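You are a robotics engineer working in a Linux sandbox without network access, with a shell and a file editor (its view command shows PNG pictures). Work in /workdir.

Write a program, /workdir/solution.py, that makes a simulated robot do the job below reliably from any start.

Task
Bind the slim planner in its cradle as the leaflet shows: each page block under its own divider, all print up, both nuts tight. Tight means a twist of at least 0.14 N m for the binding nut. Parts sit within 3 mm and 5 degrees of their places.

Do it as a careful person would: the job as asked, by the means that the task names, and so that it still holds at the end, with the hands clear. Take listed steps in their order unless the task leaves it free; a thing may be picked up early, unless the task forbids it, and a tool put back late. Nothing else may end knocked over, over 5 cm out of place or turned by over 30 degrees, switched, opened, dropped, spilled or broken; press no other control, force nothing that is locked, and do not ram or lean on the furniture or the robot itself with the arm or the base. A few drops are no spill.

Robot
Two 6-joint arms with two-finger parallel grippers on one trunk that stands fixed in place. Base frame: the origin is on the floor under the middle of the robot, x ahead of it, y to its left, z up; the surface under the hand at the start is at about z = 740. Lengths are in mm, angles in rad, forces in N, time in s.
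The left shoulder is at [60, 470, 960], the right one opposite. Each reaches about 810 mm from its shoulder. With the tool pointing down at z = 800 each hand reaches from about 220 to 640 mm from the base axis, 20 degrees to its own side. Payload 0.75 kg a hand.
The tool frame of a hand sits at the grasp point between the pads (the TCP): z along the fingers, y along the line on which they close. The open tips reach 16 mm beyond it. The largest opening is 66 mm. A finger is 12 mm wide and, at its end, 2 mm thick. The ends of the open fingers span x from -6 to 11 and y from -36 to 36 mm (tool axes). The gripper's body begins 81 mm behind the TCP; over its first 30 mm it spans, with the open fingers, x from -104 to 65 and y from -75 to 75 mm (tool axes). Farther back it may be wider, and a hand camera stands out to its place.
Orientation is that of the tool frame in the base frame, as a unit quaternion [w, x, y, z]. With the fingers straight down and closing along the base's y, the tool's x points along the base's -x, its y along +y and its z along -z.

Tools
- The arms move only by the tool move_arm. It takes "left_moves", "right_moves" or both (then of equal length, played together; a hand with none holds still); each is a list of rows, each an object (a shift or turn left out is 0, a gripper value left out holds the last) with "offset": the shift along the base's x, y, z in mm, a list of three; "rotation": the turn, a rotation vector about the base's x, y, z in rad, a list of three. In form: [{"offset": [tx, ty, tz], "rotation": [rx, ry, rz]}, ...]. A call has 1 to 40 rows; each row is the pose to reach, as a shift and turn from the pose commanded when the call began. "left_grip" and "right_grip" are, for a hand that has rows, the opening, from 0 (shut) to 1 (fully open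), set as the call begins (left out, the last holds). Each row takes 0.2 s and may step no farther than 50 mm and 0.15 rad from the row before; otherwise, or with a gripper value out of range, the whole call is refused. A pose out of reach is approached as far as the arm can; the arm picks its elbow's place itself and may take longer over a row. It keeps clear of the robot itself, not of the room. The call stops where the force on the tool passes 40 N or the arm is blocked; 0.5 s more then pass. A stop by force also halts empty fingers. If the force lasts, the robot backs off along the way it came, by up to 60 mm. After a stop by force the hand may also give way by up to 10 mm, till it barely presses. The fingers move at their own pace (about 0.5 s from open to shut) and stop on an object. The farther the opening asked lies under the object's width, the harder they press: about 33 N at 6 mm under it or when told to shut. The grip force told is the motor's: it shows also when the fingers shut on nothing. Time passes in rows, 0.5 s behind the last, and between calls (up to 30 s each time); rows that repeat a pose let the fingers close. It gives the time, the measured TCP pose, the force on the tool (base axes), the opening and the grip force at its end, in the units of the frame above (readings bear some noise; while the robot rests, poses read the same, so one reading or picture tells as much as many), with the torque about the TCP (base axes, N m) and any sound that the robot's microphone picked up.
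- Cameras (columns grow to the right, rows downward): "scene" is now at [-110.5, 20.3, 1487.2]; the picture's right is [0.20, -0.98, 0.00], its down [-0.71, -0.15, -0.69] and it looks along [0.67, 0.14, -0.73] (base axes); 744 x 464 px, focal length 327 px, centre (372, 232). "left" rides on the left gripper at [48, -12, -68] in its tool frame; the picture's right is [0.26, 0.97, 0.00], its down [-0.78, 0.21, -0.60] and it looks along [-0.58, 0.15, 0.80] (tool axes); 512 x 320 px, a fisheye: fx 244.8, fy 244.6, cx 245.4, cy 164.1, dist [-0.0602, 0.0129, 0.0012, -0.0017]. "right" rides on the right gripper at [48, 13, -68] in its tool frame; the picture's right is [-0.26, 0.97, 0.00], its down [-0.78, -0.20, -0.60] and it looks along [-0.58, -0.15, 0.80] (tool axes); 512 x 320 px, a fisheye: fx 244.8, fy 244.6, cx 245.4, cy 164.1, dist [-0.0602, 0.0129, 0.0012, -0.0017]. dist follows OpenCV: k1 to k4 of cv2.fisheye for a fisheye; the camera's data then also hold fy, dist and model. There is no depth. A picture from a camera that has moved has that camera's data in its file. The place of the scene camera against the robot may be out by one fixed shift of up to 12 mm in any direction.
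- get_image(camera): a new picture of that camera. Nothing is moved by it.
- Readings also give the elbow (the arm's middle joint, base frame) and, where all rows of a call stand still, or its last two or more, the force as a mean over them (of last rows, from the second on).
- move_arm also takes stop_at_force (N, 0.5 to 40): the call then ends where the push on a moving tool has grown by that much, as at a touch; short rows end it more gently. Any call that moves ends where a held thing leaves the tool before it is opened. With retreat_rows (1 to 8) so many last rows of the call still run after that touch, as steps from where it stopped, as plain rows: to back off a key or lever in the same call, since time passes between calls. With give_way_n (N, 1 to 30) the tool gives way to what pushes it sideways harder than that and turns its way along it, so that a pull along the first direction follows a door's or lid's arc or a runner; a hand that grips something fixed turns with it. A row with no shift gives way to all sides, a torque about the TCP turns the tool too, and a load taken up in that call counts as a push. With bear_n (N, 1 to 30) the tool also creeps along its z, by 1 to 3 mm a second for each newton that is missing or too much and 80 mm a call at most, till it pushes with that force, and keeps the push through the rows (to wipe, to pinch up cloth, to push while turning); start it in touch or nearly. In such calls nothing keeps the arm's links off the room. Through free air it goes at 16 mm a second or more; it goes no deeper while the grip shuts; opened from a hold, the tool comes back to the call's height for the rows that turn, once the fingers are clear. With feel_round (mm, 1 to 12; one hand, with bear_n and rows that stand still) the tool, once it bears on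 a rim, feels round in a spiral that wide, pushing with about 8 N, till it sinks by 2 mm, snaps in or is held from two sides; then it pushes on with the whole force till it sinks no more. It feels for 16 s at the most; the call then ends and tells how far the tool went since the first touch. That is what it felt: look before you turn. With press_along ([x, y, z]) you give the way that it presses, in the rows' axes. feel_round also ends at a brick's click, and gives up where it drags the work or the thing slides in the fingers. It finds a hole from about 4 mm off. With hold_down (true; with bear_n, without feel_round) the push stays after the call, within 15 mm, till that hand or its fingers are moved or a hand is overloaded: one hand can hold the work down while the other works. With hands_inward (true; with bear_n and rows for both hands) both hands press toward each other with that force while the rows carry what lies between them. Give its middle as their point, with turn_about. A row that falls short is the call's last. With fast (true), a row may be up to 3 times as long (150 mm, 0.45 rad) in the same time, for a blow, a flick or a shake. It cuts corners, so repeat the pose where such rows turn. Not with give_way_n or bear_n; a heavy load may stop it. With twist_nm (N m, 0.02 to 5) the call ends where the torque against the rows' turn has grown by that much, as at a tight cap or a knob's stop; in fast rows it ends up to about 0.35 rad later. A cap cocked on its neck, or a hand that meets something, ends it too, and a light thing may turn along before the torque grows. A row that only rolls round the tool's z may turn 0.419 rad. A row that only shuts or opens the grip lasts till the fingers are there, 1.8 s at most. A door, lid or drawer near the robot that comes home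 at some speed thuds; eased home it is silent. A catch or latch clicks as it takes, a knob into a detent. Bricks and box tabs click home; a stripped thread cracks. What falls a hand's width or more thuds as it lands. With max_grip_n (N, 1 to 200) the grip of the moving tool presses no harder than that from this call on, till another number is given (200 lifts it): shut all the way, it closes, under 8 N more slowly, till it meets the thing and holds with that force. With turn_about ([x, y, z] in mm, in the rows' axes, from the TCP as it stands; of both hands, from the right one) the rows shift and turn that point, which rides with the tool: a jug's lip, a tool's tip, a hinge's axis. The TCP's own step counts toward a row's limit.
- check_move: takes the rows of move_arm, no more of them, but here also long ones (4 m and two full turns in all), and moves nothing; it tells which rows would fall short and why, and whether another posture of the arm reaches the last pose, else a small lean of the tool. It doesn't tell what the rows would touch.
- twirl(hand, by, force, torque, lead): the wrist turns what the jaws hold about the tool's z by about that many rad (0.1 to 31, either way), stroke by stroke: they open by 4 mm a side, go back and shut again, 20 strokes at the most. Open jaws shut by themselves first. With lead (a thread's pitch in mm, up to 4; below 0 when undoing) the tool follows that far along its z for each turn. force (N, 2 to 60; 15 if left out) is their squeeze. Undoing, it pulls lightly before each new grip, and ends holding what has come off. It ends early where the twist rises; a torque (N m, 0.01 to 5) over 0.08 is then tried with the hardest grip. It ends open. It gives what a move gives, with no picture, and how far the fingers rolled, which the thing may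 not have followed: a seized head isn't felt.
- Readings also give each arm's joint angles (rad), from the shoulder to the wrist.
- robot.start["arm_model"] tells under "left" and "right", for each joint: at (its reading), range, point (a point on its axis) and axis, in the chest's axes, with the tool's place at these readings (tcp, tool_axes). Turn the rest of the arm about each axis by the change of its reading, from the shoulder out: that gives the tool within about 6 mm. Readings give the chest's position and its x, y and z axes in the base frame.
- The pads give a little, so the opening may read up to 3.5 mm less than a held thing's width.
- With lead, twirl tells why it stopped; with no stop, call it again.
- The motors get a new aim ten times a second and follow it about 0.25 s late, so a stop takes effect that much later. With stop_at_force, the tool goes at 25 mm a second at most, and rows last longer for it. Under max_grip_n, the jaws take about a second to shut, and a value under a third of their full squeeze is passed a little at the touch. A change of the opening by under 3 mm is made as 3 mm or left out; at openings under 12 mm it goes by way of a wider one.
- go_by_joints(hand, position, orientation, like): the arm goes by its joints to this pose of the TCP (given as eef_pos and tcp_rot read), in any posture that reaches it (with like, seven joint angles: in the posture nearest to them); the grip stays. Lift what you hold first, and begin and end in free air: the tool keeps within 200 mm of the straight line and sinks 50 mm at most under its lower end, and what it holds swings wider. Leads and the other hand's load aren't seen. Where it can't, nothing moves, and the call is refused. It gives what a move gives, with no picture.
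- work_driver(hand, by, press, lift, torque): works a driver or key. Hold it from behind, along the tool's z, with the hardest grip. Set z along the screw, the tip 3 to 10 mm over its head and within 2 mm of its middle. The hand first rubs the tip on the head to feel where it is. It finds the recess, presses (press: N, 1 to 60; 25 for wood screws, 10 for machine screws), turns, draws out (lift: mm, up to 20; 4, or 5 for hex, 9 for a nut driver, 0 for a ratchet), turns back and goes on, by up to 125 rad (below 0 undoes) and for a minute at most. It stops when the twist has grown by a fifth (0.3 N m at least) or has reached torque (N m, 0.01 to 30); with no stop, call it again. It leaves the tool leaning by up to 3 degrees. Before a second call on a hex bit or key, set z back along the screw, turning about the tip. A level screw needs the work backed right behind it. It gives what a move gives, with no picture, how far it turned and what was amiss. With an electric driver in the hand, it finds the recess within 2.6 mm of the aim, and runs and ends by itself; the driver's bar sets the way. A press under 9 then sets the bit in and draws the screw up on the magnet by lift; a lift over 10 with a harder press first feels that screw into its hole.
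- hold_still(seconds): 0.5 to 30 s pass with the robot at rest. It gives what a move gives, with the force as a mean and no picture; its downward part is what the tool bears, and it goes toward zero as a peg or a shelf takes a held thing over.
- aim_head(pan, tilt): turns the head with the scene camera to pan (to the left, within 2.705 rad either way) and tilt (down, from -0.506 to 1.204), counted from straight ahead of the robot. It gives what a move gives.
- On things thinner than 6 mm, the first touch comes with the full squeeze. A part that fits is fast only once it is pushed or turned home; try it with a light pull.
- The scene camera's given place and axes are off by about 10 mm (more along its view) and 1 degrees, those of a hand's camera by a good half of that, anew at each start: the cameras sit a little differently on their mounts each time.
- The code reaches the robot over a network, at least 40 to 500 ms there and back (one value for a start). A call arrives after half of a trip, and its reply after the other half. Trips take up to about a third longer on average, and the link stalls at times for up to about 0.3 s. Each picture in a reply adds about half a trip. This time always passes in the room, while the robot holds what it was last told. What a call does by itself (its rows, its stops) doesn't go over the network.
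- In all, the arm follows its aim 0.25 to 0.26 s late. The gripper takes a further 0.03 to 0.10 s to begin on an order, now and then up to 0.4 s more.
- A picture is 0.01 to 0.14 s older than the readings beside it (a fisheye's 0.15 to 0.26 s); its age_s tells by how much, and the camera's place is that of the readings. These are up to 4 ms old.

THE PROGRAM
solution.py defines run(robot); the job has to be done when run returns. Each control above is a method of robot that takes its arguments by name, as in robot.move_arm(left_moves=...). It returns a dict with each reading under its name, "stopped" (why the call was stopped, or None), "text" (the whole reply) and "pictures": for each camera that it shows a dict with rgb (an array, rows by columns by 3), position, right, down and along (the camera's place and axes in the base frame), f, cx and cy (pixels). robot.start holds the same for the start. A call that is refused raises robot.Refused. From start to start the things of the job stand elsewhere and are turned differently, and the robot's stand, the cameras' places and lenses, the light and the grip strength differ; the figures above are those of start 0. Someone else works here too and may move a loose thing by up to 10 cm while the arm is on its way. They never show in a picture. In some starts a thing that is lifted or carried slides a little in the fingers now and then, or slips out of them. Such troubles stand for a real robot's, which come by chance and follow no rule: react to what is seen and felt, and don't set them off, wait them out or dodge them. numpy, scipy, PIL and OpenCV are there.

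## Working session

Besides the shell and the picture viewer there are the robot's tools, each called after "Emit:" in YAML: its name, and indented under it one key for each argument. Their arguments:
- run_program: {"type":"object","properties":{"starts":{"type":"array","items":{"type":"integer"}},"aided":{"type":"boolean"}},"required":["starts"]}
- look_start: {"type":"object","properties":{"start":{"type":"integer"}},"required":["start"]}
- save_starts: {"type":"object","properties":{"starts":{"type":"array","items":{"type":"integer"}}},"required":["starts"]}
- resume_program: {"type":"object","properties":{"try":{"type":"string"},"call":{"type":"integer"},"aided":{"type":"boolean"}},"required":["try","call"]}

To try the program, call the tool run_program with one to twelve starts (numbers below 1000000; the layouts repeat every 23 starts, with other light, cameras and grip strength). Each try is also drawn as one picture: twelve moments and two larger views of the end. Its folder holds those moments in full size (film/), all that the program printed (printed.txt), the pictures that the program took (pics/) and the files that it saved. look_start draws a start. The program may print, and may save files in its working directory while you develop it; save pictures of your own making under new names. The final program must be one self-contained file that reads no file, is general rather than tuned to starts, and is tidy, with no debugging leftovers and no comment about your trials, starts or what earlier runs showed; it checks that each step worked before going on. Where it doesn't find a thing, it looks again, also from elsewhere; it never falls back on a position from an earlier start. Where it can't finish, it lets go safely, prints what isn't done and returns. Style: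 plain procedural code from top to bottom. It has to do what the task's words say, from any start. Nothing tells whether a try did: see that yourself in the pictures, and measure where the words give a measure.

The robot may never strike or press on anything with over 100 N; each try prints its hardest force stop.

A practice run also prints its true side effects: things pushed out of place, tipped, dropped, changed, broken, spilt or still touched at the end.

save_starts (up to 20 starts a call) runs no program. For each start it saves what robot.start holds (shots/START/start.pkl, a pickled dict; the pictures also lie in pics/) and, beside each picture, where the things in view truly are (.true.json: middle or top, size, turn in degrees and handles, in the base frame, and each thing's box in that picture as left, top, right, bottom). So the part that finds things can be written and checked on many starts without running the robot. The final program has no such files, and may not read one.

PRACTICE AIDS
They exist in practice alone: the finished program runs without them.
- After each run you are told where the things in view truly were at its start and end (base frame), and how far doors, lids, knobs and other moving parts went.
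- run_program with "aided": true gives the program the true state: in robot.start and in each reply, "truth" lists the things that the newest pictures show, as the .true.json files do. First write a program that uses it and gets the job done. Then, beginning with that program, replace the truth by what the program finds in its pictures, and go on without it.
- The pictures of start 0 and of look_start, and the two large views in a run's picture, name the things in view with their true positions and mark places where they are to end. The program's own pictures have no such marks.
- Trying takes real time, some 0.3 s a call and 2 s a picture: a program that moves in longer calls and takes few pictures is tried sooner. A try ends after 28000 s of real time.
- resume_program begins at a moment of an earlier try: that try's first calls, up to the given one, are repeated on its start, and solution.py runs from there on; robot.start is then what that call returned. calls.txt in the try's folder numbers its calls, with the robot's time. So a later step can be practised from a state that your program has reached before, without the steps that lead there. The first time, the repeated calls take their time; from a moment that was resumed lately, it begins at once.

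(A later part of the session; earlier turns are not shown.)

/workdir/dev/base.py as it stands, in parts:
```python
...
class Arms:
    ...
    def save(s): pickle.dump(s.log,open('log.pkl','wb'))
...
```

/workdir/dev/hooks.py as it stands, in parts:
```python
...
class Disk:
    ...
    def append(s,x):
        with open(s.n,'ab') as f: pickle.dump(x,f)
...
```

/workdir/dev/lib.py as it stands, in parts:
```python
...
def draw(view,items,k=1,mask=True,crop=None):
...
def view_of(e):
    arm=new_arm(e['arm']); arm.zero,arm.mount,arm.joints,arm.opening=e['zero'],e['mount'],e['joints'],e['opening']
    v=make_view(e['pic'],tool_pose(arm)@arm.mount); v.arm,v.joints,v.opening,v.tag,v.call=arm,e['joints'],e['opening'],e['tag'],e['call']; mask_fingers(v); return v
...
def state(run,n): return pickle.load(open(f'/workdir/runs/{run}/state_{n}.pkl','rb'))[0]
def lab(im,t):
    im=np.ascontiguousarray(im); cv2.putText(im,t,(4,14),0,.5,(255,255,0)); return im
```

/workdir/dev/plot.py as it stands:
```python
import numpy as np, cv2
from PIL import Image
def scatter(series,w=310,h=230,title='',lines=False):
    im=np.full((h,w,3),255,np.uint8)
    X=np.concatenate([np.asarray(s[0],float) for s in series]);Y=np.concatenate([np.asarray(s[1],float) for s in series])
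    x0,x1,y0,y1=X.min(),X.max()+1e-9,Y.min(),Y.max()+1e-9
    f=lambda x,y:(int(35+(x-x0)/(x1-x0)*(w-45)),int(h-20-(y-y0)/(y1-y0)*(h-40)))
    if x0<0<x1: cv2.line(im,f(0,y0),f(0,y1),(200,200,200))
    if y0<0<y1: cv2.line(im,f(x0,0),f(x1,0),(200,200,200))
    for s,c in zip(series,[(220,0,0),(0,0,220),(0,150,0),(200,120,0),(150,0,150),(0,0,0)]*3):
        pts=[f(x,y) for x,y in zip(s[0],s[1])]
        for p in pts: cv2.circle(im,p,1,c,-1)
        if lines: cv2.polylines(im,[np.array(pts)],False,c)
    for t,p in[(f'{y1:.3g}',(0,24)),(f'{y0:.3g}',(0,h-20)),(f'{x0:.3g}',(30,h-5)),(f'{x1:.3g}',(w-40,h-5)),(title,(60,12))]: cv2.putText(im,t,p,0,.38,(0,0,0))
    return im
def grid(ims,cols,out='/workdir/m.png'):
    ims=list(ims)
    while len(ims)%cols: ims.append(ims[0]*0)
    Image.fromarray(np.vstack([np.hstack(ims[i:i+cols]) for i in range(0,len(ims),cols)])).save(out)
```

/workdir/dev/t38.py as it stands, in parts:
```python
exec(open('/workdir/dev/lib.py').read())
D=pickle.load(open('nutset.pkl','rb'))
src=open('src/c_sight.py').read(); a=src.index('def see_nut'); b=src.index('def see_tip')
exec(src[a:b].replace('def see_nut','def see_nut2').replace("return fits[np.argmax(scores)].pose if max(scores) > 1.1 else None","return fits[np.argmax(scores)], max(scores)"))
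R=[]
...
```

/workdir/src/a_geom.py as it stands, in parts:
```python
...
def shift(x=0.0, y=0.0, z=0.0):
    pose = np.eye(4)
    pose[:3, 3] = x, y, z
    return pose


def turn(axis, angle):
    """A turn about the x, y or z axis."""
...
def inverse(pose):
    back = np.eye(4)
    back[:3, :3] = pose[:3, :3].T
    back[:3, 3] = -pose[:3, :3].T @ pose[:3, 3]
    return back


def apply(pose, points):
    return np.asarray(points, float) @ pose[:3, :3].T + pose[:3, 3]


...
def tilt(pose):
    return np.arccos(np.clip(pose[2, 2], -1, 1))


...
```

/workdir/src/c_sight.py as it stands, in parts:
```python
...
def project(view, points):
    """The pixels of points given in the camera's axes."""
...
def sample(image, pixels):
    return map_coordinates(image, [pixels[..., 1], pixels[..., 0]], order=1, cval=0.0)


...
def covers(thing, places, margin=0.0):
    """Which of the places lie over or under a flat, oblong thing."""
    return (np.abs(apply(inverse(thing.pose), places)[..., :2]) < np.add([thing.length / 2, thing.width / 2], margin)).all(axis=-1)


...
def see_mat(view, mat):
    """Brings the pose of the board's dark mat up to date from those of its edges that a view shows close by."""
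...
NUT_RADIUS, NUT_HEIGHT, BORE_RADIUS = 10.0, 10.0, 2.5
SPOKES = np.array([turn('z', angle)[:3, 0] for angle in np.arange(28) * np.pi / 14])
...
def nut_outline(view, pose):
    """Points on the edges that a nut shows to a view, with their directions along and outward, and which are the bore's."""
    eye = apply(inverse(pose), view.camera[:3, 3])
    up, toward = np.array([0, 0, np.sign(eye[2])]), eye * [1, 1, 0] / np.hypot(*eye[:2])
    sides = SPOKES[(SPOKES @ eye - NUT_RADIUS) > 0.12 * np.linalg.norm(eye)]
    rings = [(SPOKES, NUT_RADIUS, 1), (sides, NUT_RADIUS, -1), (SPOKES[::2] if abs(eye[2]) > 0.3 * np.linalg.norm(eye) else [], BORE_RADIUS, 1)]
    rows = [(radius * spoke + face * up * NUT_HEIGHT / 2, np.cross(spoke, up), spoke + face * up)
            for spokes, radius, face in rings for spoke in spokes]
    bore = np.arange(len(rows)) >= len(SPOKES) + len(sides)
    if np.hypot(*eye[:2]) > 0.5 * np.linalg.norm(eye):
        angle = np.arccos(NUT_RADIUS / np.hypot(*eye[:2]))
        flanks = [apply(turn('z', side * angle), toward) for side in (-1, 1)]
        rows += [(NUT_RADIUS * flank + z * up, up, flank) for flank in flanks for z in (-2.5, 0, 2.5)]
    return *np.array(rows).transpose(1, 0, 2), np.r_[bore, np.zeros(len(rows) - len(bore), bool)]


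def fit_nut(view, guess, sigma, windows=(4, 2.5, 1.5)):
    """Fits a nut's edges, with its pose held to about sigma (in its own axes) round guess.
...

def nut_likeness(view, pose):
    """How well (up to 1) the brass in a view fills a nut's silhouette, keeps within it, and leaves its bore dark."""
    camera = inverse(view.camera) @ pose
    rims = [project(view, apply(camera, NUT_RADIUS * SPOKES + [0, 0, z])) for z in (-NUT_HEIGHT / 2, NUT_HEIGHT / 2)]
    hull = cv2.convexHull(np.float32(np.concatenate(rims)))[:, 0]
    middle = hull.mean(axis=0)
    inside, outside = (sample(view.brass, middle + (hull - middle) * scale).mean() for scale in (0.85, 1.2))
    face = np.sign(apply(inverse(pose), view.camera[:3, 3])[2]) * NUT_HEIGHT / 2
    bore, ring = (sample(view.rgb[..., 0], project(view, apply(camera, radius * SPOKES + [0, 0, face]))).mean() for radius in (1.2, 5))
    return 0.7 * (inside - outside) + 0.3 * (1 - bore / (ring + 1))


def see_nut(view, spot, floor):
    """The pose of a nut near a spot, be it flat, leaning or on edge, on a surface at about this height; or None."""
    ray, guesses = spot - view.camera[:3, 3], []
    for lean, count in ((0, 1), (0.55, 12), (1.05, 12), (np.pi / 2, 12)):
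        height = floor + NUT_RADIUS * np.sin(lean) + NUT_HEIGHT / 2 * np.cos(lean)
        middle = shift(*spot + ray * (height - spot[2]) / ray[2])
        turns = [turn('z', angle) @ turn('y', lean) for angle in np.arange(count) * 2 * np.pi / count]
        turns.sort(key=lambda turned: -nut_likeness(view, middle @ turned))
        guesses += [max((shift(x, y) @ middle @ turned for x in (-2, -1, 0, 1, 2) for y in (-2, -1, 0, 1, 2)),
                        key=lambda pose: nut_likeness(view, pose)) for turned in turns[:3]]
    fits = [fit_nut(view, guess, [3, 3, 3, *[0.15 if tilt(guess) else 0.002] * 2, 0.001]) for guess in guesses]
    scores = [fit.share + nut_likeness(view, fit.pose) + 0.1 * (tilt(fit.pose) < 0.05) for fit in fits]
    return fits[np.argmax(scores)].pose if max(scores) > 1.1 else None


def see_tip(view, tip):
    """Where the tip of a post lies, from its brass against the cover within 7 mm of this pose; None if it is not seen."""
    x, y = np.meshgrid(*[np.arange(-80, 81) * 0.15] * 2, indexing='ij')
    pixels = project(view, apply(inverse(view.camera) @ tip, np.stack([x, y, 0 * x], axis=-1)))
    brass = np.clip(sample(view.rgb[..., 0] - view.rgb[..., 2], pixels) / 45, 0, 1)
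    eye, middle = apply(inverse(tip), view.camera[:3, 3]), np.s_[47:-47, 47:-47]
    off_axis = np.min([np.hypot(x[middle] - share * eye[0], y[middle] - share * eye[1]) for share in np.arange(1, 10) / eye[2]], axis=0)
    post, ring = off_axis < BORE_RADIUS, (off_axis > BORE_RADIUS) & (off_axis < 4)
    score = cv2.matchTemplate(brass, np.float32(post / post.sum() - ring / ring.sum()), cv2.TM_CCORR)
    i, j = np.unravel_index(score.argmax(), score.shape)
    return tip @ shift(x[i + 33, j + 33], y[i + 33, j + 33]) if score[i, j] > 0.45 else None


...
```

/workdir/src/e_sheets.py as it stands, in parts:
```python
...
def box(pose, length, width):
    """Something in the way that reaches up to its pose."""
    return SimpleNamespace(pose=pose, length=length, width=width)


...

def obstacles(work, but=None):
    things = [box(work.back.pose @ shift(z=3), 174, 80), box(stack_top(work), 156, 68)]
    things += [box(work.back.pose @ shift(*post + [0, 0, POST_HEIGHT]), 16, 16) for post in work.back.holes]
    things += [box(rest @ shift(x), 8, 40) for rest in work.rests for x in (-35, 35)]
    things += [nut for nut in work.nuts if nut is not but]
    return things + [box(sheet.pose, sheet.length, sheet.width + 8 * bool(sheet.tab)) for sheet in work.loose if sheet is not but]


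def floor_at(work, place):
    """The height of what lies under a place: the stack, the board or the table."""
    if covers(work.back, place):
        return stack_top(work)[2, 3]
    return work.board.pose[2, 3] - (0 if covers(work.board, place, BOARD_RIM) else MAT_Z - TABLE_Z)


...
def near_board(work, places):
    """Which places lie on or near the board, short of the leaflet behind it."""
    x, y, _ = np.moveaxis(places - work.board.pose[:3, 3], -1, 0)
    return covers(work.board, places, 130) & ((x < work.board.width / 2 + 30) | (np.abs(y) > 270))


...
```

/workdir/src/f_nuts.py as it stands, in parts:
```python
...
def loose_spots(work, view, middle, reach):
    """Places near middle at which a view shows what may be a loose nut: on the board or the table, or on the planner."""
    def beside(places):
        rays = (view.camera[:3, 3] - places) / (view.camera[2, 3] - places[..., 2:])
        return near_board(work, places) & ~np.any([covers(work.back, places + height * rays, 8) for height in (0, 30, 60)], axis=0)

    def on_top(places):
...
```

View /workdir/m.png

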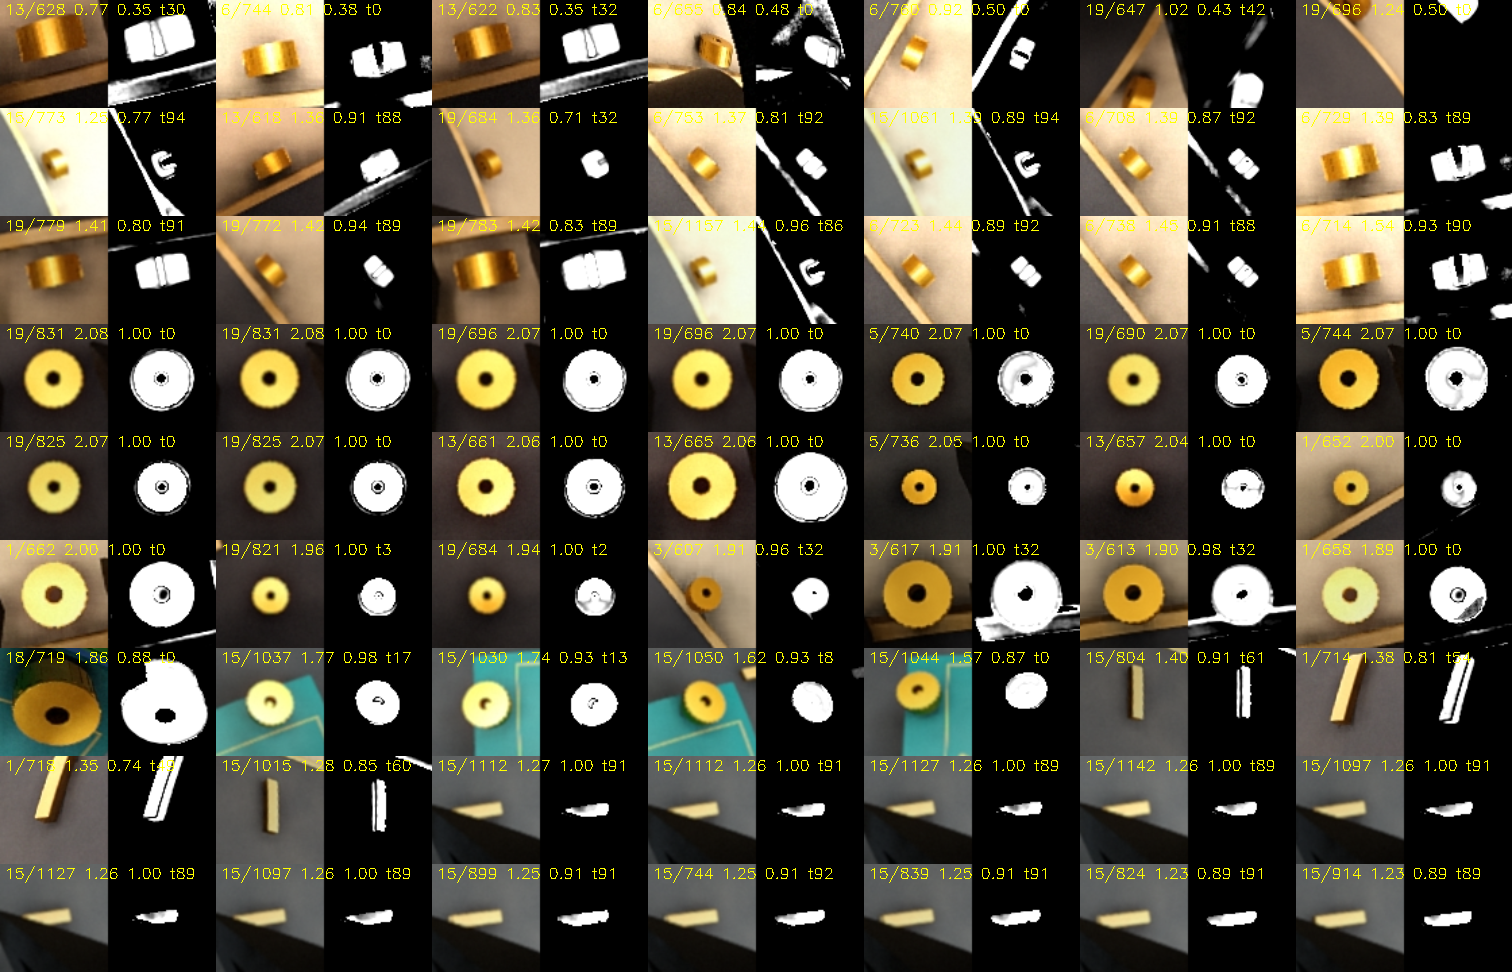

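```bash
cd /workdir && cat > dev/t39.py <<'E'
exec(open('/workdir/dev/lib.py').read())
R=pickle.load(open('r38.pkl','rb'))
w=state('039_start15',729)
bars=[rest@shift(x) for rest in w.rests for x in(-35,35)]
print([b[:3,3].round() for b in bars]); print([n.pose[:3,3] for n in w.nuts])
for r in R:
    if r[4]=='15' and r[0]>1.0:
        b=min(bars,key=lambda b:np.linalg.norm(b[:3,3]-r[7])); print(r[5],round(r[0],2),r[7].round(),apply(inverse(b),r[7]).round())
E
python3 dev/t39.py | head -70
```

```text
[array([ 446., -205.,  758.]), array([ 516., -204.,  758.]), array([443., 306., 757.]), array([513., 306., 757.]), array([620., 238., 758.]), array([620., 308., 758.]), array([ 445., -114.,  756.]), array([ 515., -114.,  756.]), array([444., 216., 758.]), array([514., 216., 758.]), array([ 446., -294.,  756.]), array([ 516., -294.,  756.]), array([621.,  48., 758.]), array([621., 118., 758.]), array([444., 126., 758.]), array([514., 126., 758.]), array([ 626., -142.,  757.]), array([625., -72., 757.])]
[array([ 642.85, -282.58,  763.26]), array([ 385.65, -136.24,  767.18])]
630 1.99 [ 643. -283.  760.] [127.  11.   4.]
643 1.96 [ 643. -282.  761.] [127.  11.   4.]
651 2.0 [ 643. -283.  759.] [127.  11.   3.]
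655 2.03 [ 643. -283.  758.] [127.  11.   2.]
744 1.25 [ 515. -211.  759.] [-1. -6.  2.]
751 1.01 [ 515. -106.  759.] [-0.  8.  3.]
751 1.0 [ 614. -143.  758.] [-1. 11.  1.]
758 1.04 [ 514. -195.  759.] [-2.  9.  1.]
773 1.01 [ 351. -321.  752.] [-95. -26.  -5.]
773 1.05 [ 445. -381.  752.] [ -2. -87.  -4.]
773 1.25 [ 483. -391.  747.] [-34. -96.  -9.]
780 1.01 [ 514. -200.  761.] [-2.  5.  3.]
780 1.01 [ 515. -287.  760.] [-1.  8.  3.]
780 1.03 [ 515. -214.  759.] [ -1. -10.   1.]
795 1.06 [ 446. -304.  758.] [ -0. -10.   2.]
804 1.4 [615. -72. 754.] [-0. 10. -3.]
824 1.23 [ 515. -210.  761.] [-1. -6.  3.]
830 1.13 [ 515. -286.  758.] [-1.  8.  2.]
839 1.23 [ 515. -211.  759.] [-1. -7.  2.]
839 1.25 [ 515. -210.  761.] [-1. -6.  3.]
845 1.02 [ 517. -300.  758.] [ 1. -6.  2.]
845 1.02 [ 517. -300.  758.] [ 1. -6.  2.]
854 1.21 [ 515. -210.  760.] [-1. -6.  3.]
860 1.09 [ 515. -301.  758.] [-1. -7.  2.]
860 1.09 [ 515. -301.  758.] [-1. -7.  2.]
869 1.18 [ 515. -210.  761.] [-1. -6.  3.]
884 1.15 [ 515. -211.  759.] [-1. -7.  1.]
884 1.17 [ 515. -210.  761.] [-1. -6.  3.]
899 1.25 [ 515. -210.  761.] [-1. -6.  3.]
905 1.03 [ 515. -300.  759.] [-1. -6.  3.]
905 1.03 [ 515. -300.  759.] [-1. -6.  3.]
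905 1.03 [ 515. -300.  759.] [-1. -6.  3.]
905 1.03 [ 515. -300.  759.] [-1. -6.  3.]
914 1.23 [ 515. -210.  760.] [-1. -6.  2.]
929 1.14 [ 515. -210.  761.] [-1. -5.  3.]
935 1.02 [ 616. -143.  756.] [-1. 10. -1.]
935 1.12 [ 514. -123.  759.] [-1. -9.  3.]
954 1.18 [ 515. -210.  761.] [-1. -6.  4.]
969 1.02 [ 514. -195.  759.] [-2.  9.  2.]
1015 1.28 [619. -72. 754.] [-0.  7. -2.]
1015 1.01 [613.  47. 760.] [-1.  8.  1.]
1030 1.74 [535.  23. 817.] [-25.  86.  58.]
1037 1.77 [536.  23. 818.] [-25.  86.  59.]
1044 1.57 [534.  23. 816.] [-25.  87.  58.]
1050 1.62 [535.  23. 815.] [-25.  86.  57.]
1061 1.39 [ 483. -391.  747.] [-34. -96.  -9.]
1061 1.01 [ 448. -304.  759.] [ 2. -9.  3.]
1068 1.01 [ 446. -287.  760.] [-0.  7.  3.]
1068 1.03 [ 515. -304.  760.] [ -1. -10.   4.]
1077 1.03 [350.  88. 753.] [-94. -38.  -4.]
1077 1.11 [513. 133. 756.] [-1.  7. -1.]
1097 1.26 [ 515. -212.  759.] [-1. -7.  1.]
1097 1.26 [ 515. -211.  759.] [-1. -7.  2.]
1103 1.0 [ 514. -114.  762.] [-1.  0.  6.]
1112 1.27 [ 515. -212.  759.] [-1. -7.  1.]
1112 1.26 [ 515. -212.  759.] [-1. -7.  2.]
1127 1.26 [ 515. -212.  759.] [-1. -7.  1.]
1127 1.26 [ 515. -212.  759.] [-1. -7.  1.]
1133 1.05 [ 515. -300.  759.] [-1. -6.  3.]
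1133 1.12 [ 518. -298.  762.] [ 1. -4.  6.]
1133 1.05 [ 517. -299.  761.] [ 1. -5.  5.]
1133 1.01 [ 515. -293.  761.] [-1.  1.  4.]
1142 1.26 [ 515. -212.  759.] [-1. -7.  1.]
1157 1.44 [ 483. -391.  747.] [-34. -97.  -9.]
1157 1.0 [ 515. -304.  760.] [ -1. -10.   3.]
1157 1.02 [ 448. -287.  760.] [2. 7. 4.]
1164 1.01 [ 515. -214.  759.] [ -1. -10.   1.]
1164 1.0 [ 515. -287.  760.] [-1.  7.  4.]
```

```bash
cd /workdir && python3 - <<'E'
p='src/e_sheets.py'; s=open(p).read()
s=s.replace("""    things += [box(rest @ shift(x), 8, 40) for rest in work.rests for x in (-35, 35)]
    things += [nut for nut in work.nuts if nut is not but]
""","""    things += rest_bars(work) + [nut for nut in work.nuts if nut is not but]
""")
s=s.replace("""def obstacles(work, but=None):""","""def rest_bars(work):
    return [box(rest @ shift(x), 8, 40) for rest in work.rests for x in (-35, 35)]


def obstacles(work, but=None):""")
open(p,'w').write(s)
p='src/f_nuts.py'; s=open(p).read()
s=s.replace("""        return near_board(work, places) & ~np.any([covers(work.back, places + height * rays, 8) for height in (0, 30, 60)], axis=0)
""","""        hidden = [covers(work.back, places + height * rays, 8) for height in (0, 30, 60)]
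        return near_board(work, places) & ~np.any(hidden + [covers(bar, places, 4) for bar in rest_bars(work)], axis=0)
""")
open(p,'w').write(s)
E
cat > dev/t40.py <<'E'
exec(open('/workdir/dev/lib.py').read())
D=pickle.load(open('nutset.pkl','rb'))
src=open('src/c_sight.py').read(); a=src.index('def see_nut'); b=src.index('def see_tip')
exec(src[a:b].replace('def see_nut','def see_nut2').replace("return fits[np.argmax(scores)].pose if max(scores) > 1.1 else None","return fits, scores"))
ims=[]
for d in D:
    e=d['e']
    if e['kind']!='view' or (d['run'].split('start')[1],e['call']) not in [('15',788),('15',795),('13',622),('13',628),('6',744),('6',760)]: continue
    w=state(d['run'],d['state']); v=view_of(e); c=[c for c,t in d['nuts'] if t==90][0]
    see_mat(v,w.board)
    spots=loose_spots(w,v,np.array(c),60)
    print(d['run'],e['call'],c,[s.round() for s in spots],[floor_at(w,s) for s in spots],w.board.pose[2,3])
    for spot in spots[:1]:
      for fl in (w.board.pose[2,3],w.board.pose[2,3]-9):
        fits,sc=see_nut2(v,spot,fl); print(np.round(sc,2),[int(np.degrees(tilt(f.pose))) for f in fits])
        f=fits[np.argmax(sc)]; pts=apply(f.pose,nut_outline(v,f.pose)[0])
        im=draw(v,[(pts,(255,0,0))],k=4,mask=False); u=(project(v,apply(inverse(v.camera),f.pose[:3,3]))*4).astype(int); u=np.clip(u,150,[2048-150,1280-150])
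        ims.append(lab(im[u[1]-150:u[1]+150,u[0]-150:u[0]+150],f"{e['call']} {max(sc):.2f}"))
ims+=[ims[0]*0]*(-len(ims)%4)
Image.fromarray(np.vstack([np.hstack(ims[i:i+4]) for i in range(0,len(ims),4)])).save('m.png')
E
python3 dev/t40.py
```

```text
036_start13 622 [686.0, -229.0, 749.0] [array([ 682., -233.,  755.])] [np.float64(740.9027279071386)] 749.9027279071386
[0.61 0.74 0.63 0.76 0.76 0.6  0.63 0.62 0.62 0.69] [0, 33, 43, 36, 61, 54, 51, 90, 89, 89]
[0.65 0.74 0.81 0.5  0.77 0.54 0.78 0.75 0.75 0.7 ] [0, 42, 42, 19, 58, 63, 70, 90, 89, 90]
036_start13 628 [686.0, -229.0, 749.0] [array([ 682., -233.,  755.])] [np.float64(740.9027279071386)] 749.9027279071386
[0.63 0.68 0.41 0.66 0.53 0.7  0.66 0.68 0.68 0.68] [0, 34, 35, 32, 65, 66, 58, 88, 91, 93]
[0.63 0.62 0.75 0.66 0.85 0.57 0.62 0.65 0.65 0.71] [0, 44, 40, 38, 60, 61, 62, 89, 90, 89]
036_start6 744 [494.0, -394.0, 749.0] [array([ 490., -396.,  755.]), array([ 472., -374.,  755.])] [np.float64(740.667424416061), np.float64(749.667424416061)] 749.667424416061
[0.8  0.56 0.57 0.59 0.78 0.62 0.59 0.43 0.43 0.62] [0, 30, 30, 29, 54, 62, 58, 88, 91, 91]
[0.71 0.57 0.67 0.69 0.72 0.69 0.62 0.59 0.59 1.36] [0, 29, 33, 36, 59, 58, 63, 92, 87, 90]
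036_start6 760 [494.0, -394.0, 749.0] [array([ 490., -398.,  755.]), array([ 466., -376.,  755.]), array([ 566., -380.,  755.]), array([ 566., -378.,  755.])] [np.float64(740.667424416061), np.float64(749.667424416061), np.float64(740.667424416061), np.float64(749.667424416061)] 749.667424416061
[0.85 0.68 0.71 0.7  0.76 0.57 0.75 0.67 0.67 0.65] [0, 18, 26, 32, 72, 65, 53, 89, 90, 88]
[0.92 0.69 0.95 0.7  0.73 0.79 0.7  0.65 0.65 0.7 ] [0, 27, 49, 25, 63, 69, 65, 87, 92, 91]
039_start15 788 [481.0, -392.0, 749.0] [array([ 407., -404.,  754.]), array([ 483., -382.,  754.]), array([ 511., -376.,  754.]), array([ 543., -378.,  754.])] [np.float64(740.1871802625262), np.float64(740.1871802625262), np.float64(749.1871802625262), np.float64(740.1871802625262)] 749.1871802625262
[0.45 0.45 0.36 0.38 0.38 0.36 0.43 0.64 0.64 0.49] [0, 39, 34, 36, 57, 62, 73, 95, 84, 86]
[0.48 0.35 0.45 0.35 0.42 0.33 0.38 0.6  0.6  0.48] [0, 31, 29, 26, 80, 57, 69, 95, 84, 95]
039_start15 795 [481.0, -392.0, 749.0] [array([ 481., -382.,  754.]), array([ 543., -378.,  754.]), array([ 543., -376.,  754.]), array([ 543., -374.,  754.])] [np.float64(740.1871802625262), np.float64(740.1871802625262), np.float64(749.1871802625262), np.float64(749.1871802625262)] 749.1871802625262
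[0.71 0.54 0.66 0.87 0.73 0.66 0.68 0.75 0.75 0.55] [0, 38, 45, 28, 65, 66, 62, 89, 90, 77]
[0.62 0.55 0.66 0.92 0.59 0.66 0.54 0.77 0.77 0.25] [0, 16, 41, 28, 63, 45, 65, 88, 91, 85]
```

View /workdir/m.png

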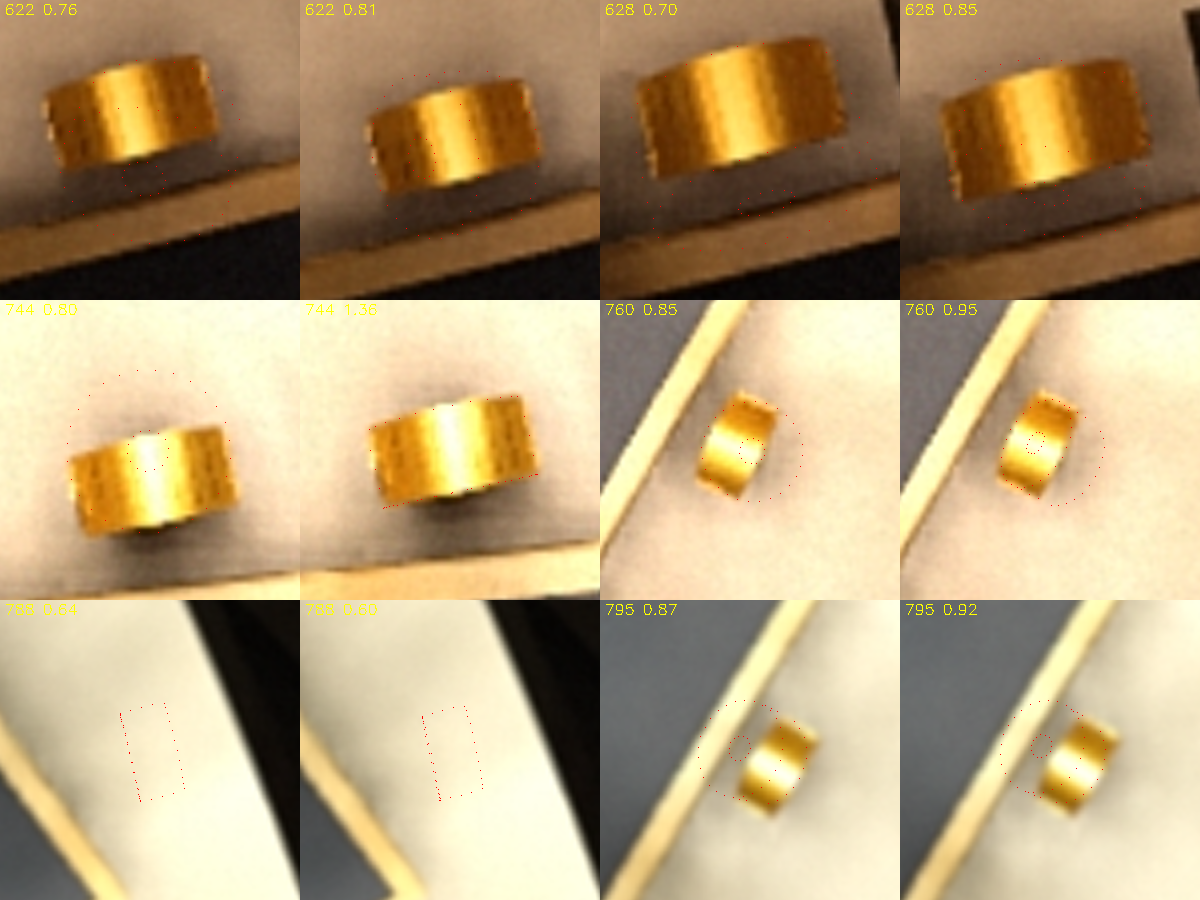

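```bash
cd /workdir && python3 - <<'E'
p='src/c_sight.py'; s=open(p).read()
a=s.index('def nut_likeness'); b=s.index('def see_tip')
s=s[:a]+'''def nut_likeness(view, pose, shifts=np.zeros(3)):
    """How well (up to 1) the brass in a view fills a nut's silhouette, keeps within it, and leaves its bore dark.

    With shifts (mm), it gives that for each of them."""
    back = inverse(view.camera)
    moves = (project(view, apply(back, pose[:3, 3] + shifts)) - project(view, apply(back, pose[:3, 3])))[..., None, :]
    rims = [project(view, apply(back @ pose, NUT_RADIUS * SPOKES + [0, 0, z])) for z in (-NUT_HEIGHT / 2, NUT_HEIGHT / 2)]
    hull = cv2.convexHull(np.float32(np.concatenate(rims)))[:, 0]
    middle = hull.mean(axis=0)
    inside, outside = (sample(view.brass, moves + middle + (hull - middle) * scale).mean(axis=-1) for scale in (0.85, 1.2))
    face = [0, 0, np.sign(apply(inverse(pose), view.camera[:3, 3])[2]) * NUT_HEIGHT / 2]
    bore, ring = (sample(view.rgb[..., 0], moves + project(view, apply(back @ pose, radius * SPOKES[::2] + face))).mean(axis=-1)
                  for radius in (1.2, 5))
    return 0.7 * (inside - outside) + 0.3 * (1 - bore / (ring + 1))


def see_nut(view, spot, floor):
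    """The pose of a nut near a spot, be it flat, leaning or on edge, on a surface at about this height; or None."""
    ray, guesses = spot - view.camera[:3, 3], []
    shifts = np.array([[x, y, 0] for x in np.arange(-12, 12.1, 1.2) for y in np.arange(-12, 12.1, 1.2) if np.hypot(x, y) < 12.1])
    for lean, count in ((0, 1), (0.55, 12), (1.05, 12), (np.pi / 2, 16)):
        height = floor + NUT_RADIUS * np.sin(lean) + NUT_HEIGHT / 2 * np.cos(lean)
        middle = shift(*spot + ray * (height - spot[2]) / ray[2])
        poses = [middle @ turn('z', angle) @ turn('y', lean) for angle in np.arange(count) * 2 * np.pi / count]
        likeness = np.array([nut_likeness(view, pose, shifts) for pose in poses])
        guesses += [shift(*shifts[likeness[i].argmax()]) @ poses[i] for i in np.argsort(-likeness.max(axis=1))[:3]]
    fits = [fit_nut(view, guess, [3, 3, 3, *[0.15 if tilt(guess) else 0.002] * 2, 0.001]) for guess in guesses]
    scores = [fit.share + nut_likeness(view, fit.pose) + 0.1 * (tilt(fit.pose) < 0.05) for fit in fits]
    return fits[np.argmax(scores)].pose if max(scores) > 1.1 else None


'''+s[b:]
open(p,'w').write(s)
E
time python3 dev/t40.py
```

```text
036_start13 622 [686.0, -229.0, 749.0] [array([ 682., -233.,  755.])] [np.float64(740.9027279071386)] 749.9027279071386
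[0.76 0.79 0.74 0.71 0.58 0.77 0.69 1.38 1.38 0.69] [0, 29, 31, 29, 63, 64, 62, 89, 90, 88]
[0.74 0.84 0.85 0.87 0.61 0.79 0.79 1.37 1.37 0.7 ] [0, 30, 32, 28, 55, 61, 57, 90, 89, 87]
036_start13 628 [686.0, -229.0, 749.0] [array([ 682., -233.,  755.])] [np.float64(740.9027279071386)] 749.9027279071386
[0.56 0.71 0.65 0.67 0.65 0.73 0.53 1.47 1.47 0.72] [0, 35, 28, 38, 59, 57, 67, 90, 89, 92]
[0.62 0.77 0.77 0.79 0.82 0.65 0.68 1.48 1.48 0.66] [0, 30, 30, 27, 61, 56, 57, 89, 90, 86]
036_start6 744 [494.0, -394.0, 749.0] [array([ 490., -396.,  755.]), array([ 472., -374.,  755.])] [np.float64(740.667424416061), np.float64(749.667424416061)] 749.667424416061
[0.85 0.77 0.75 0.7  0.76 0.68 0.71 1.35 1.35 0.96] [0, 25, 30, 34, 57, 55, 55, 90, 89, 90]
[0.75 0.77 0.86 0.84 0.72 0.79 0.82 1.34 1.34 1.1 ] [0, 27, 40, 38, 57, 52, 53, 89, 90, 88]
036_start6 760 [494.0, -394.0, 749.0] [array([ 490., -398.,  755.]), array([ 466., -376.,  755.]), array([ 566., -380.,  755.]), array([ 566., -378.,  755.])] [np.float64(740.667424416061), np.float64(749.667424416061), np.float64(740.667424416061), np.float64(749.667424416061)] 749.667424416061
[0.85 0.76 0.65 0.68 0.77 0.66 0.76 1.15 1.15 1.18] [0, 27, 23, 31, 63, 52, 72, 87, 92, 92]
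[0.92 0.83 0.69 0.95 0.59 0.79 0.7  1.38 1.38 1.37] [0, 41, 27, 49, 65, 69, 65, 87, 92, 88]
039_start15 788 [481.0, -392.0, 749.0] [array([ 407., -404.,  754.]), array([ 483., -382.,  754.]), array([ 511., -376.,  754.]), array([ 543., -378.,  754.])] [np.float64(740.1871802625262), np.float64(740.1871802625262), np.float64(749.1871802625262), np.float64(740.1871802625262)] 749.1871802625262
[0.52 0.5  0.57 0.6  0.55 0.39 0.58 0.45 0.45 0.61] [0, 17, 26, 27, 59, 61, 69, 95, 84, 95]
[0.51 0.47 0.54 0.38 0.51 0.43 0.37 0.48 0.48 0.5 ] [0, 17, 39, 22, 66, 60, 56, 92, 87, 91]
039_start15 795 [481.0, -392.0, 749.0] [array([ 481., -382.,  754.]), array([ 543., -378.,  754.]), array([ 543., -376.,  754.]), array([ 543., -374.,  754.])] [np.float64(740.1871802625262), np.float64(740.1871802625262), np.float64(749.1871802625262), np.float64(749.1871802625262)] 749.1871802625262
[0.68 0.85 0.81 0.87 0.73 0.74 0.8  0.74 0.74 0.8 ] [0, 27, 27, 27, 62, 65, 49, 90, 89, 91]
[0.71 0.89 0.77 0.82 0.59 0.61 0.67 0.79 0.79 0.32] [0, 28, 27, 27, 63, 45, 45, 90, 89, 89]
real	0m2.477s
user	0m2.565s
sys	0m0.127s
```

```bash
cd /workdir && cat > dev/t41.py <<'E'
exec(open('/workdir/dev/lib.py').read())
D=pickle.load(open('nutset.pkl','rb'))
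ims=[]
for d in D:
    e=d['e']
    if e['kind']!='view' or (d['run'].split('start')[1],e['call']) not in [('15',788),('15',795),('15',773),('6',760),('14',636),('1',714)]: continue
    v=view_of(e); c=[c for c,t in d['nuts']]
    c=min(c,key=lambda c:np.linalg.norm(v.camera[:3,3]-c)) if '15' not in d['run'] else [483,-391,749]
    u=project(v,apply(inverse(v.camera),np.array(c,float))).astype(int); u=np.clip(u,40,[472,280])
    rgb=v.rgb
    hue,sat,_=cv2.split(cv2.cvtColor(cv2.GaussianBlur(rgb,(0,0),.7)/255,cv2.COLOR_RGB2HSV))
    g=lambda m:np.dstack([np.clip(m,0,255)]*3)
    row=[rgb,g((hue-30)*8),g(sat*255),g(rgb[...,:2].min(axis=2)*4-765),g(v.brass*255)]
    ims.append(lab(cv2.resize(np.hstack([r[u[1]-40:u[1]+40,u[0]-40:u[0]+40] for r in row]).astype(np.uint8),None,fx=1.9,fy=1.9,interpolation=cv2.INTER_NEAREST),str(e['call'])))
    if e['call']==795: print(rgb[u[1],u[0]-30:u[0]+14:2].astype(int).tolist(), sat[u[1],u[0]-30:u[0]+14:2])
Image.fromarray(np.vstack([np.hstack(ims[i:i+2]) for i in range(0,len(ims)-1,2)])).save('m.png')
E
python3 dev/t41.py
```

```text
[[103, 105, 105], [103, 103, 103], [104, 104, 92], [187, 183, 147], [255, 255, 199], [255, 252, 191], [251, 237, 178], [190, 171, 124], [165, 150, 119], [173, 161, 136], [175, 161, 126], [215, 198, 134], [255, 255, 191], [255, 254, 221], [255, 255, 231], [255, 255, 222], [255, 254, 193], [255, 231, 139], [213, 183, 102], [189, 170, 129], [196, 183, 154], [210, 197, 167]] [0.01 0.01 0.11 0.21 0.22 0.25 0.29 0.33 0.28 0.23 0.29 0.37 0.27 0.15 0.11 0.14 0.26 0.45 0.5  0.33 0.22 0.2 ]
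```

View /workdir/m.png

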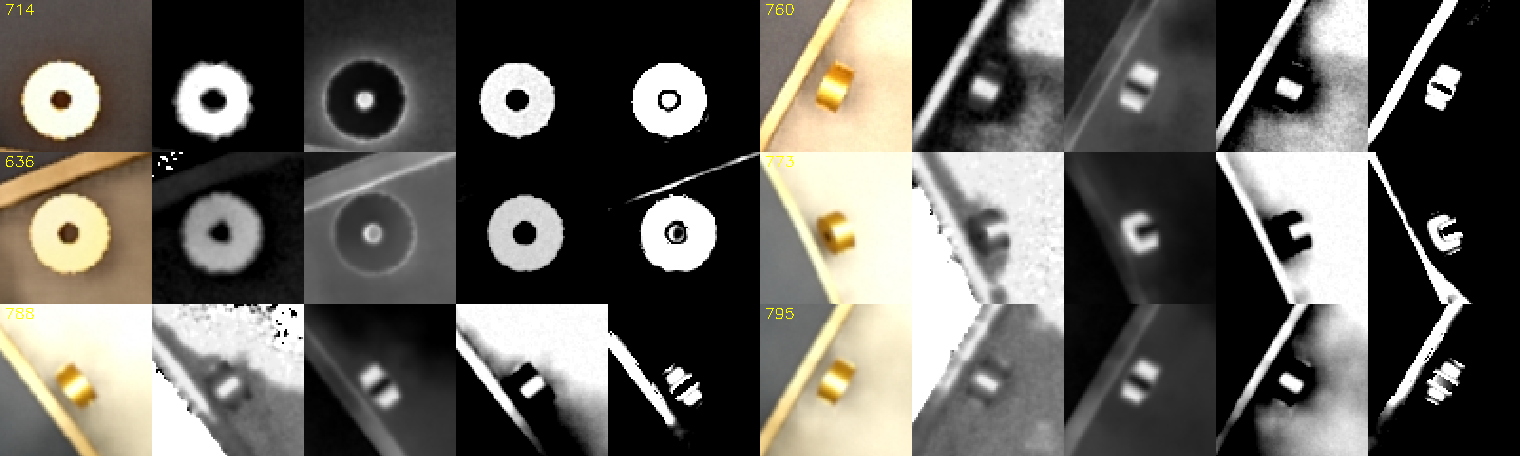

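```bash
cd /workdir && cat > dev/t42.py <<'E'
exec(open('/workdir/dev/lib.py').read())
D=pickle.load(open('nutset.pkl','rb'))
ims=[]
for d in D:
    e=d['e']
    if e['kind']!='view' or (d['run'].split('start')[1],e['call']) not in [('15',788),('15',795)]: continue
    v=view_of(e)
    shifts = np.array([[x, y, 0] for x in np.arange(-8, 8.1, .5) for y in np.arange(-8, 8.1, .5)])
    for ang in (80,85,90,95,100):
        p=shift(483,-391,750)@turn('z',np.radians(ang))@turn('y',np.pi/2)
        L=nut_likeness(v,p,shifts); g=shift(*shifts[L.argmax()])@p
        f=fit_nut(v,g,[3,3,3,.15,.15,.001])
        print(e['call'],ang,g[:3,3],L.max().round(2),f.pose[:3,3],round(f.share,2),nut_likeness(v,f.pose).round(2))
E
python3 dev/t42.py
```

```text
788 80 [ 484. -390.  750.] 0.3 [ 482.46 -389.43  746.68] 0.77 0.19
788 85 [ 476.5 -388.5  750. ] 0.26 [ 475.57 -388.92  750.26] 0.48 0.12
788 90 [ 483. -388.  750.] 0.25 [ 482.08 -389.39  746.35] 0.79 0.2
788 95 [ 487.  -388.5  750. ] 0.27 [ 489.39 -389.17  750.96] 0.47 0.07
788 100 [ 487. -388.  750.] 0.29 [ 489.19 -387.82  750.61] 0.51 0.16
795 80 [ 477.5 -388.5  750. ] 0.32 [ 475.49 -389.76  751.05] 0.43 0.17
795 85 [ 476.5 -388.5  750. ] 0.29 [ 475.48 -389.78  751.02] 0.46 0.17
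795 90 [ 487.5 -389.   750. ] 0.28 [ 483.45 -389.62  748.87] 0.68 0.2
795 95 [ 487.5 -389.   750. ] 0.3 [ 489.05 -389.54  750.79] 0.51 0.2
795 100 [ 484.5 -389.5  750. ] 0.31 [ 483.28 -389.94  747.63] 0.72 0.21
```

```bash
cd /workdir && python3 - <<'E'
p='src/c_sight.py'; s=open(p).read()
s=s.replace("""    face = [0, 0, np.sign(apply(inverse(pose), view.camera[:3, 3])[2]) * NUT_HEIGHT / 2]
    bore, ring = (sample(view.rgb[..., 0], moves + project(view, apply(back @ pose, radius * SPOKES[::2] + face))).mean(axis=-1)
                  for radius in (1.2, 5))
    return 0.7 * (inside - outside) + 0.3 * (1 - bore / (ring + 1))
""","""    eye = apply(inverse(pose), view.camera[:3, 3])
    face, facing = [0, 0, np.sign(eye[2]) * NUT_HEIGHT / 2], np.clip(abs(eye[2]) / np.linalg.norm(eye) / 0.2 - 1, 0, 1)
    bore, ring = (sample(view.rgb[..., 0], moves + project(view, apply(back @ pose, radius * SPOKES[::2] + face))).mean(axis=-1)
                  for radius in (1.2, 5))
    return (0.9 - 0.2 * facing) * (inside - outside) + 0.3 * facing * (1 - bore / (ring + 1))
""")
open(p,'w').write(s)
E
python3 dev/t42.py; python3 dev/t40.py | cut -c1-120
```

```text
788 80 [ 484. -390.  750.] 0.39 [ 482.46 -389.43  746.68] 0.77 0.27
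788 85 [ 484.  -389.5  750. ] 0.33 [ 482.21 -389.4   746.42] 0.81 0.28
788 90 [ 483. -388.  750.] 0.35 [ 482.08 -389.39  746.35] 0.79 0.29
788 95 [ 482.5 -388.   750. ] 0.33 [ 482.09 -389.41  746.43] 0.79 0.29
788 100 [ 485.  -388.5  750. ] 0.37 [ 482.21 -389.38  746.49] 0.81 0.28
795 80 [ 481.5 -389.5  750. ] 0.42 [ 483.28 -389.95  747.73] 0.68 0.31
795 85 [ 481.  -388.5  750. ] 0.37 [ 481.84 -389.91  747.48] 0.68 0.3
795 90 [ 484.5 -388.5  750. ] 0.37 [ 483.29 -389.89  747.65] 0.7 0.3
795 95 [ 484.5 -390.5  750. ] 0.37 [ 483.3  -389.94  747.78] 0.7 0.3
795 100 [ 484.  -389.5  750. ] 0.42 [ 483.15 -389.98  747.31] 0.72 0.31
036_start13 622 [686.0, -229.0, 749.0] [array([ 682., -233.,  755.])] [np.float64(740.9027279071386)] 749.9027279071386
[0.76 0.79 0.74 0.71 0.58 0.77 0.69 1.63 1.63 0.65] [0, 29, 31, 29, 63, 64, 62, 90, 89, 87]
[0.74 0.84 0.85 0.87 0.61 0.79 0.79 1.62 1.62 0.87] [0, 30, 32, 28, 55, 61, 57, 90, 89, 85]
036_start13 628 [686.0, -229.0, 749.0] [array([ 682., -233.,  755.])] [np.float64(740.9027279071386)] 749.9027279071386
[0.56 0.71 0.65 0.67 0.65 0.73 0.53 1.73 1.73 0.66] [0, 35, 28, 38, 59, 57, 67, 89, 90, 91]
[0.62 0.77 0.77 0.79 0.82 0.65 0.68 1.76 1.76 0.77] [0, 30, 30, 27, 61, 56, 57, 89, 90, 86]
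036_start6 744 [494.0, -394.0, 749.0] [array([ 490., -396.,  755.]), array([ 472., -374.,  755.])] [np.float64(740.66742
[0.85 0.77 0.75 0.7  0.76 0.71 0.68 1.55 1.55 1.14] [0, 25, 30, 34, 57, 55, 55, 89, 90, 90]
[0.75 0.77 0.86 0.84 0.72 0.79 0.82 1.56 1.56 0.79] [0, 27, 40, 38, 57, 52, 53, 89, 90, 89]
036_start6 760 [494.0, -394.0, 749.0] [array([ 490., -398.,  755.]), array([ 466., -376.,  755.]), array([ 566., -380., 
[0.85 0.76 0.65 0.68 0.77 0.66 0.78 1.33 1.33 1.3 ] [0, 27, 23, 31, 63, 52, 72, 87, 92, 92]
[0.92 0.83 0.69 0.95 0.6  0.79 0.7  1.54 1.54 1.54] [0, 41, 27, 49, 65, 69, 65, 87, 92, 92]
039_start15 788 [481.0, -392.0, 749.0] [array([ 407., -404.,  754.]), array([ 483., -382.,  754.]), array([ 511., -376.,
[0.52 0.5  0.57 0.6  0.55 0.52 0.39 0.52 0.52 0.66] [0, 17, 26, 27, 59, 56, 61, 95, 84, 95]
[0.51 0.47 0.54 0.38 0.51 0.48 0.43 0.39 0.39 0.51] [0, 17, 39, 22, 66, 66, 60, 93, 86, 92]
039_start15 795 [481.0, -392.0, 749.0] [array([ 481., -382.,  754.]), array([ 543., -378.,  754.]), array([ 543., -376.,
[0.68 0.85 0.81 0.87 0.73 0.74 0.8  0.78 0.78 0.87] [0, 27, 27, 27, 62, 65, 49, 89, 90, 91]
[0.71 0.89 0.77 0.82 0.59 0.61 0.67 0.88 0.88 0.34] [0, 28, 27, 27, 63, 45, 45, 89, 90, 89]
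```

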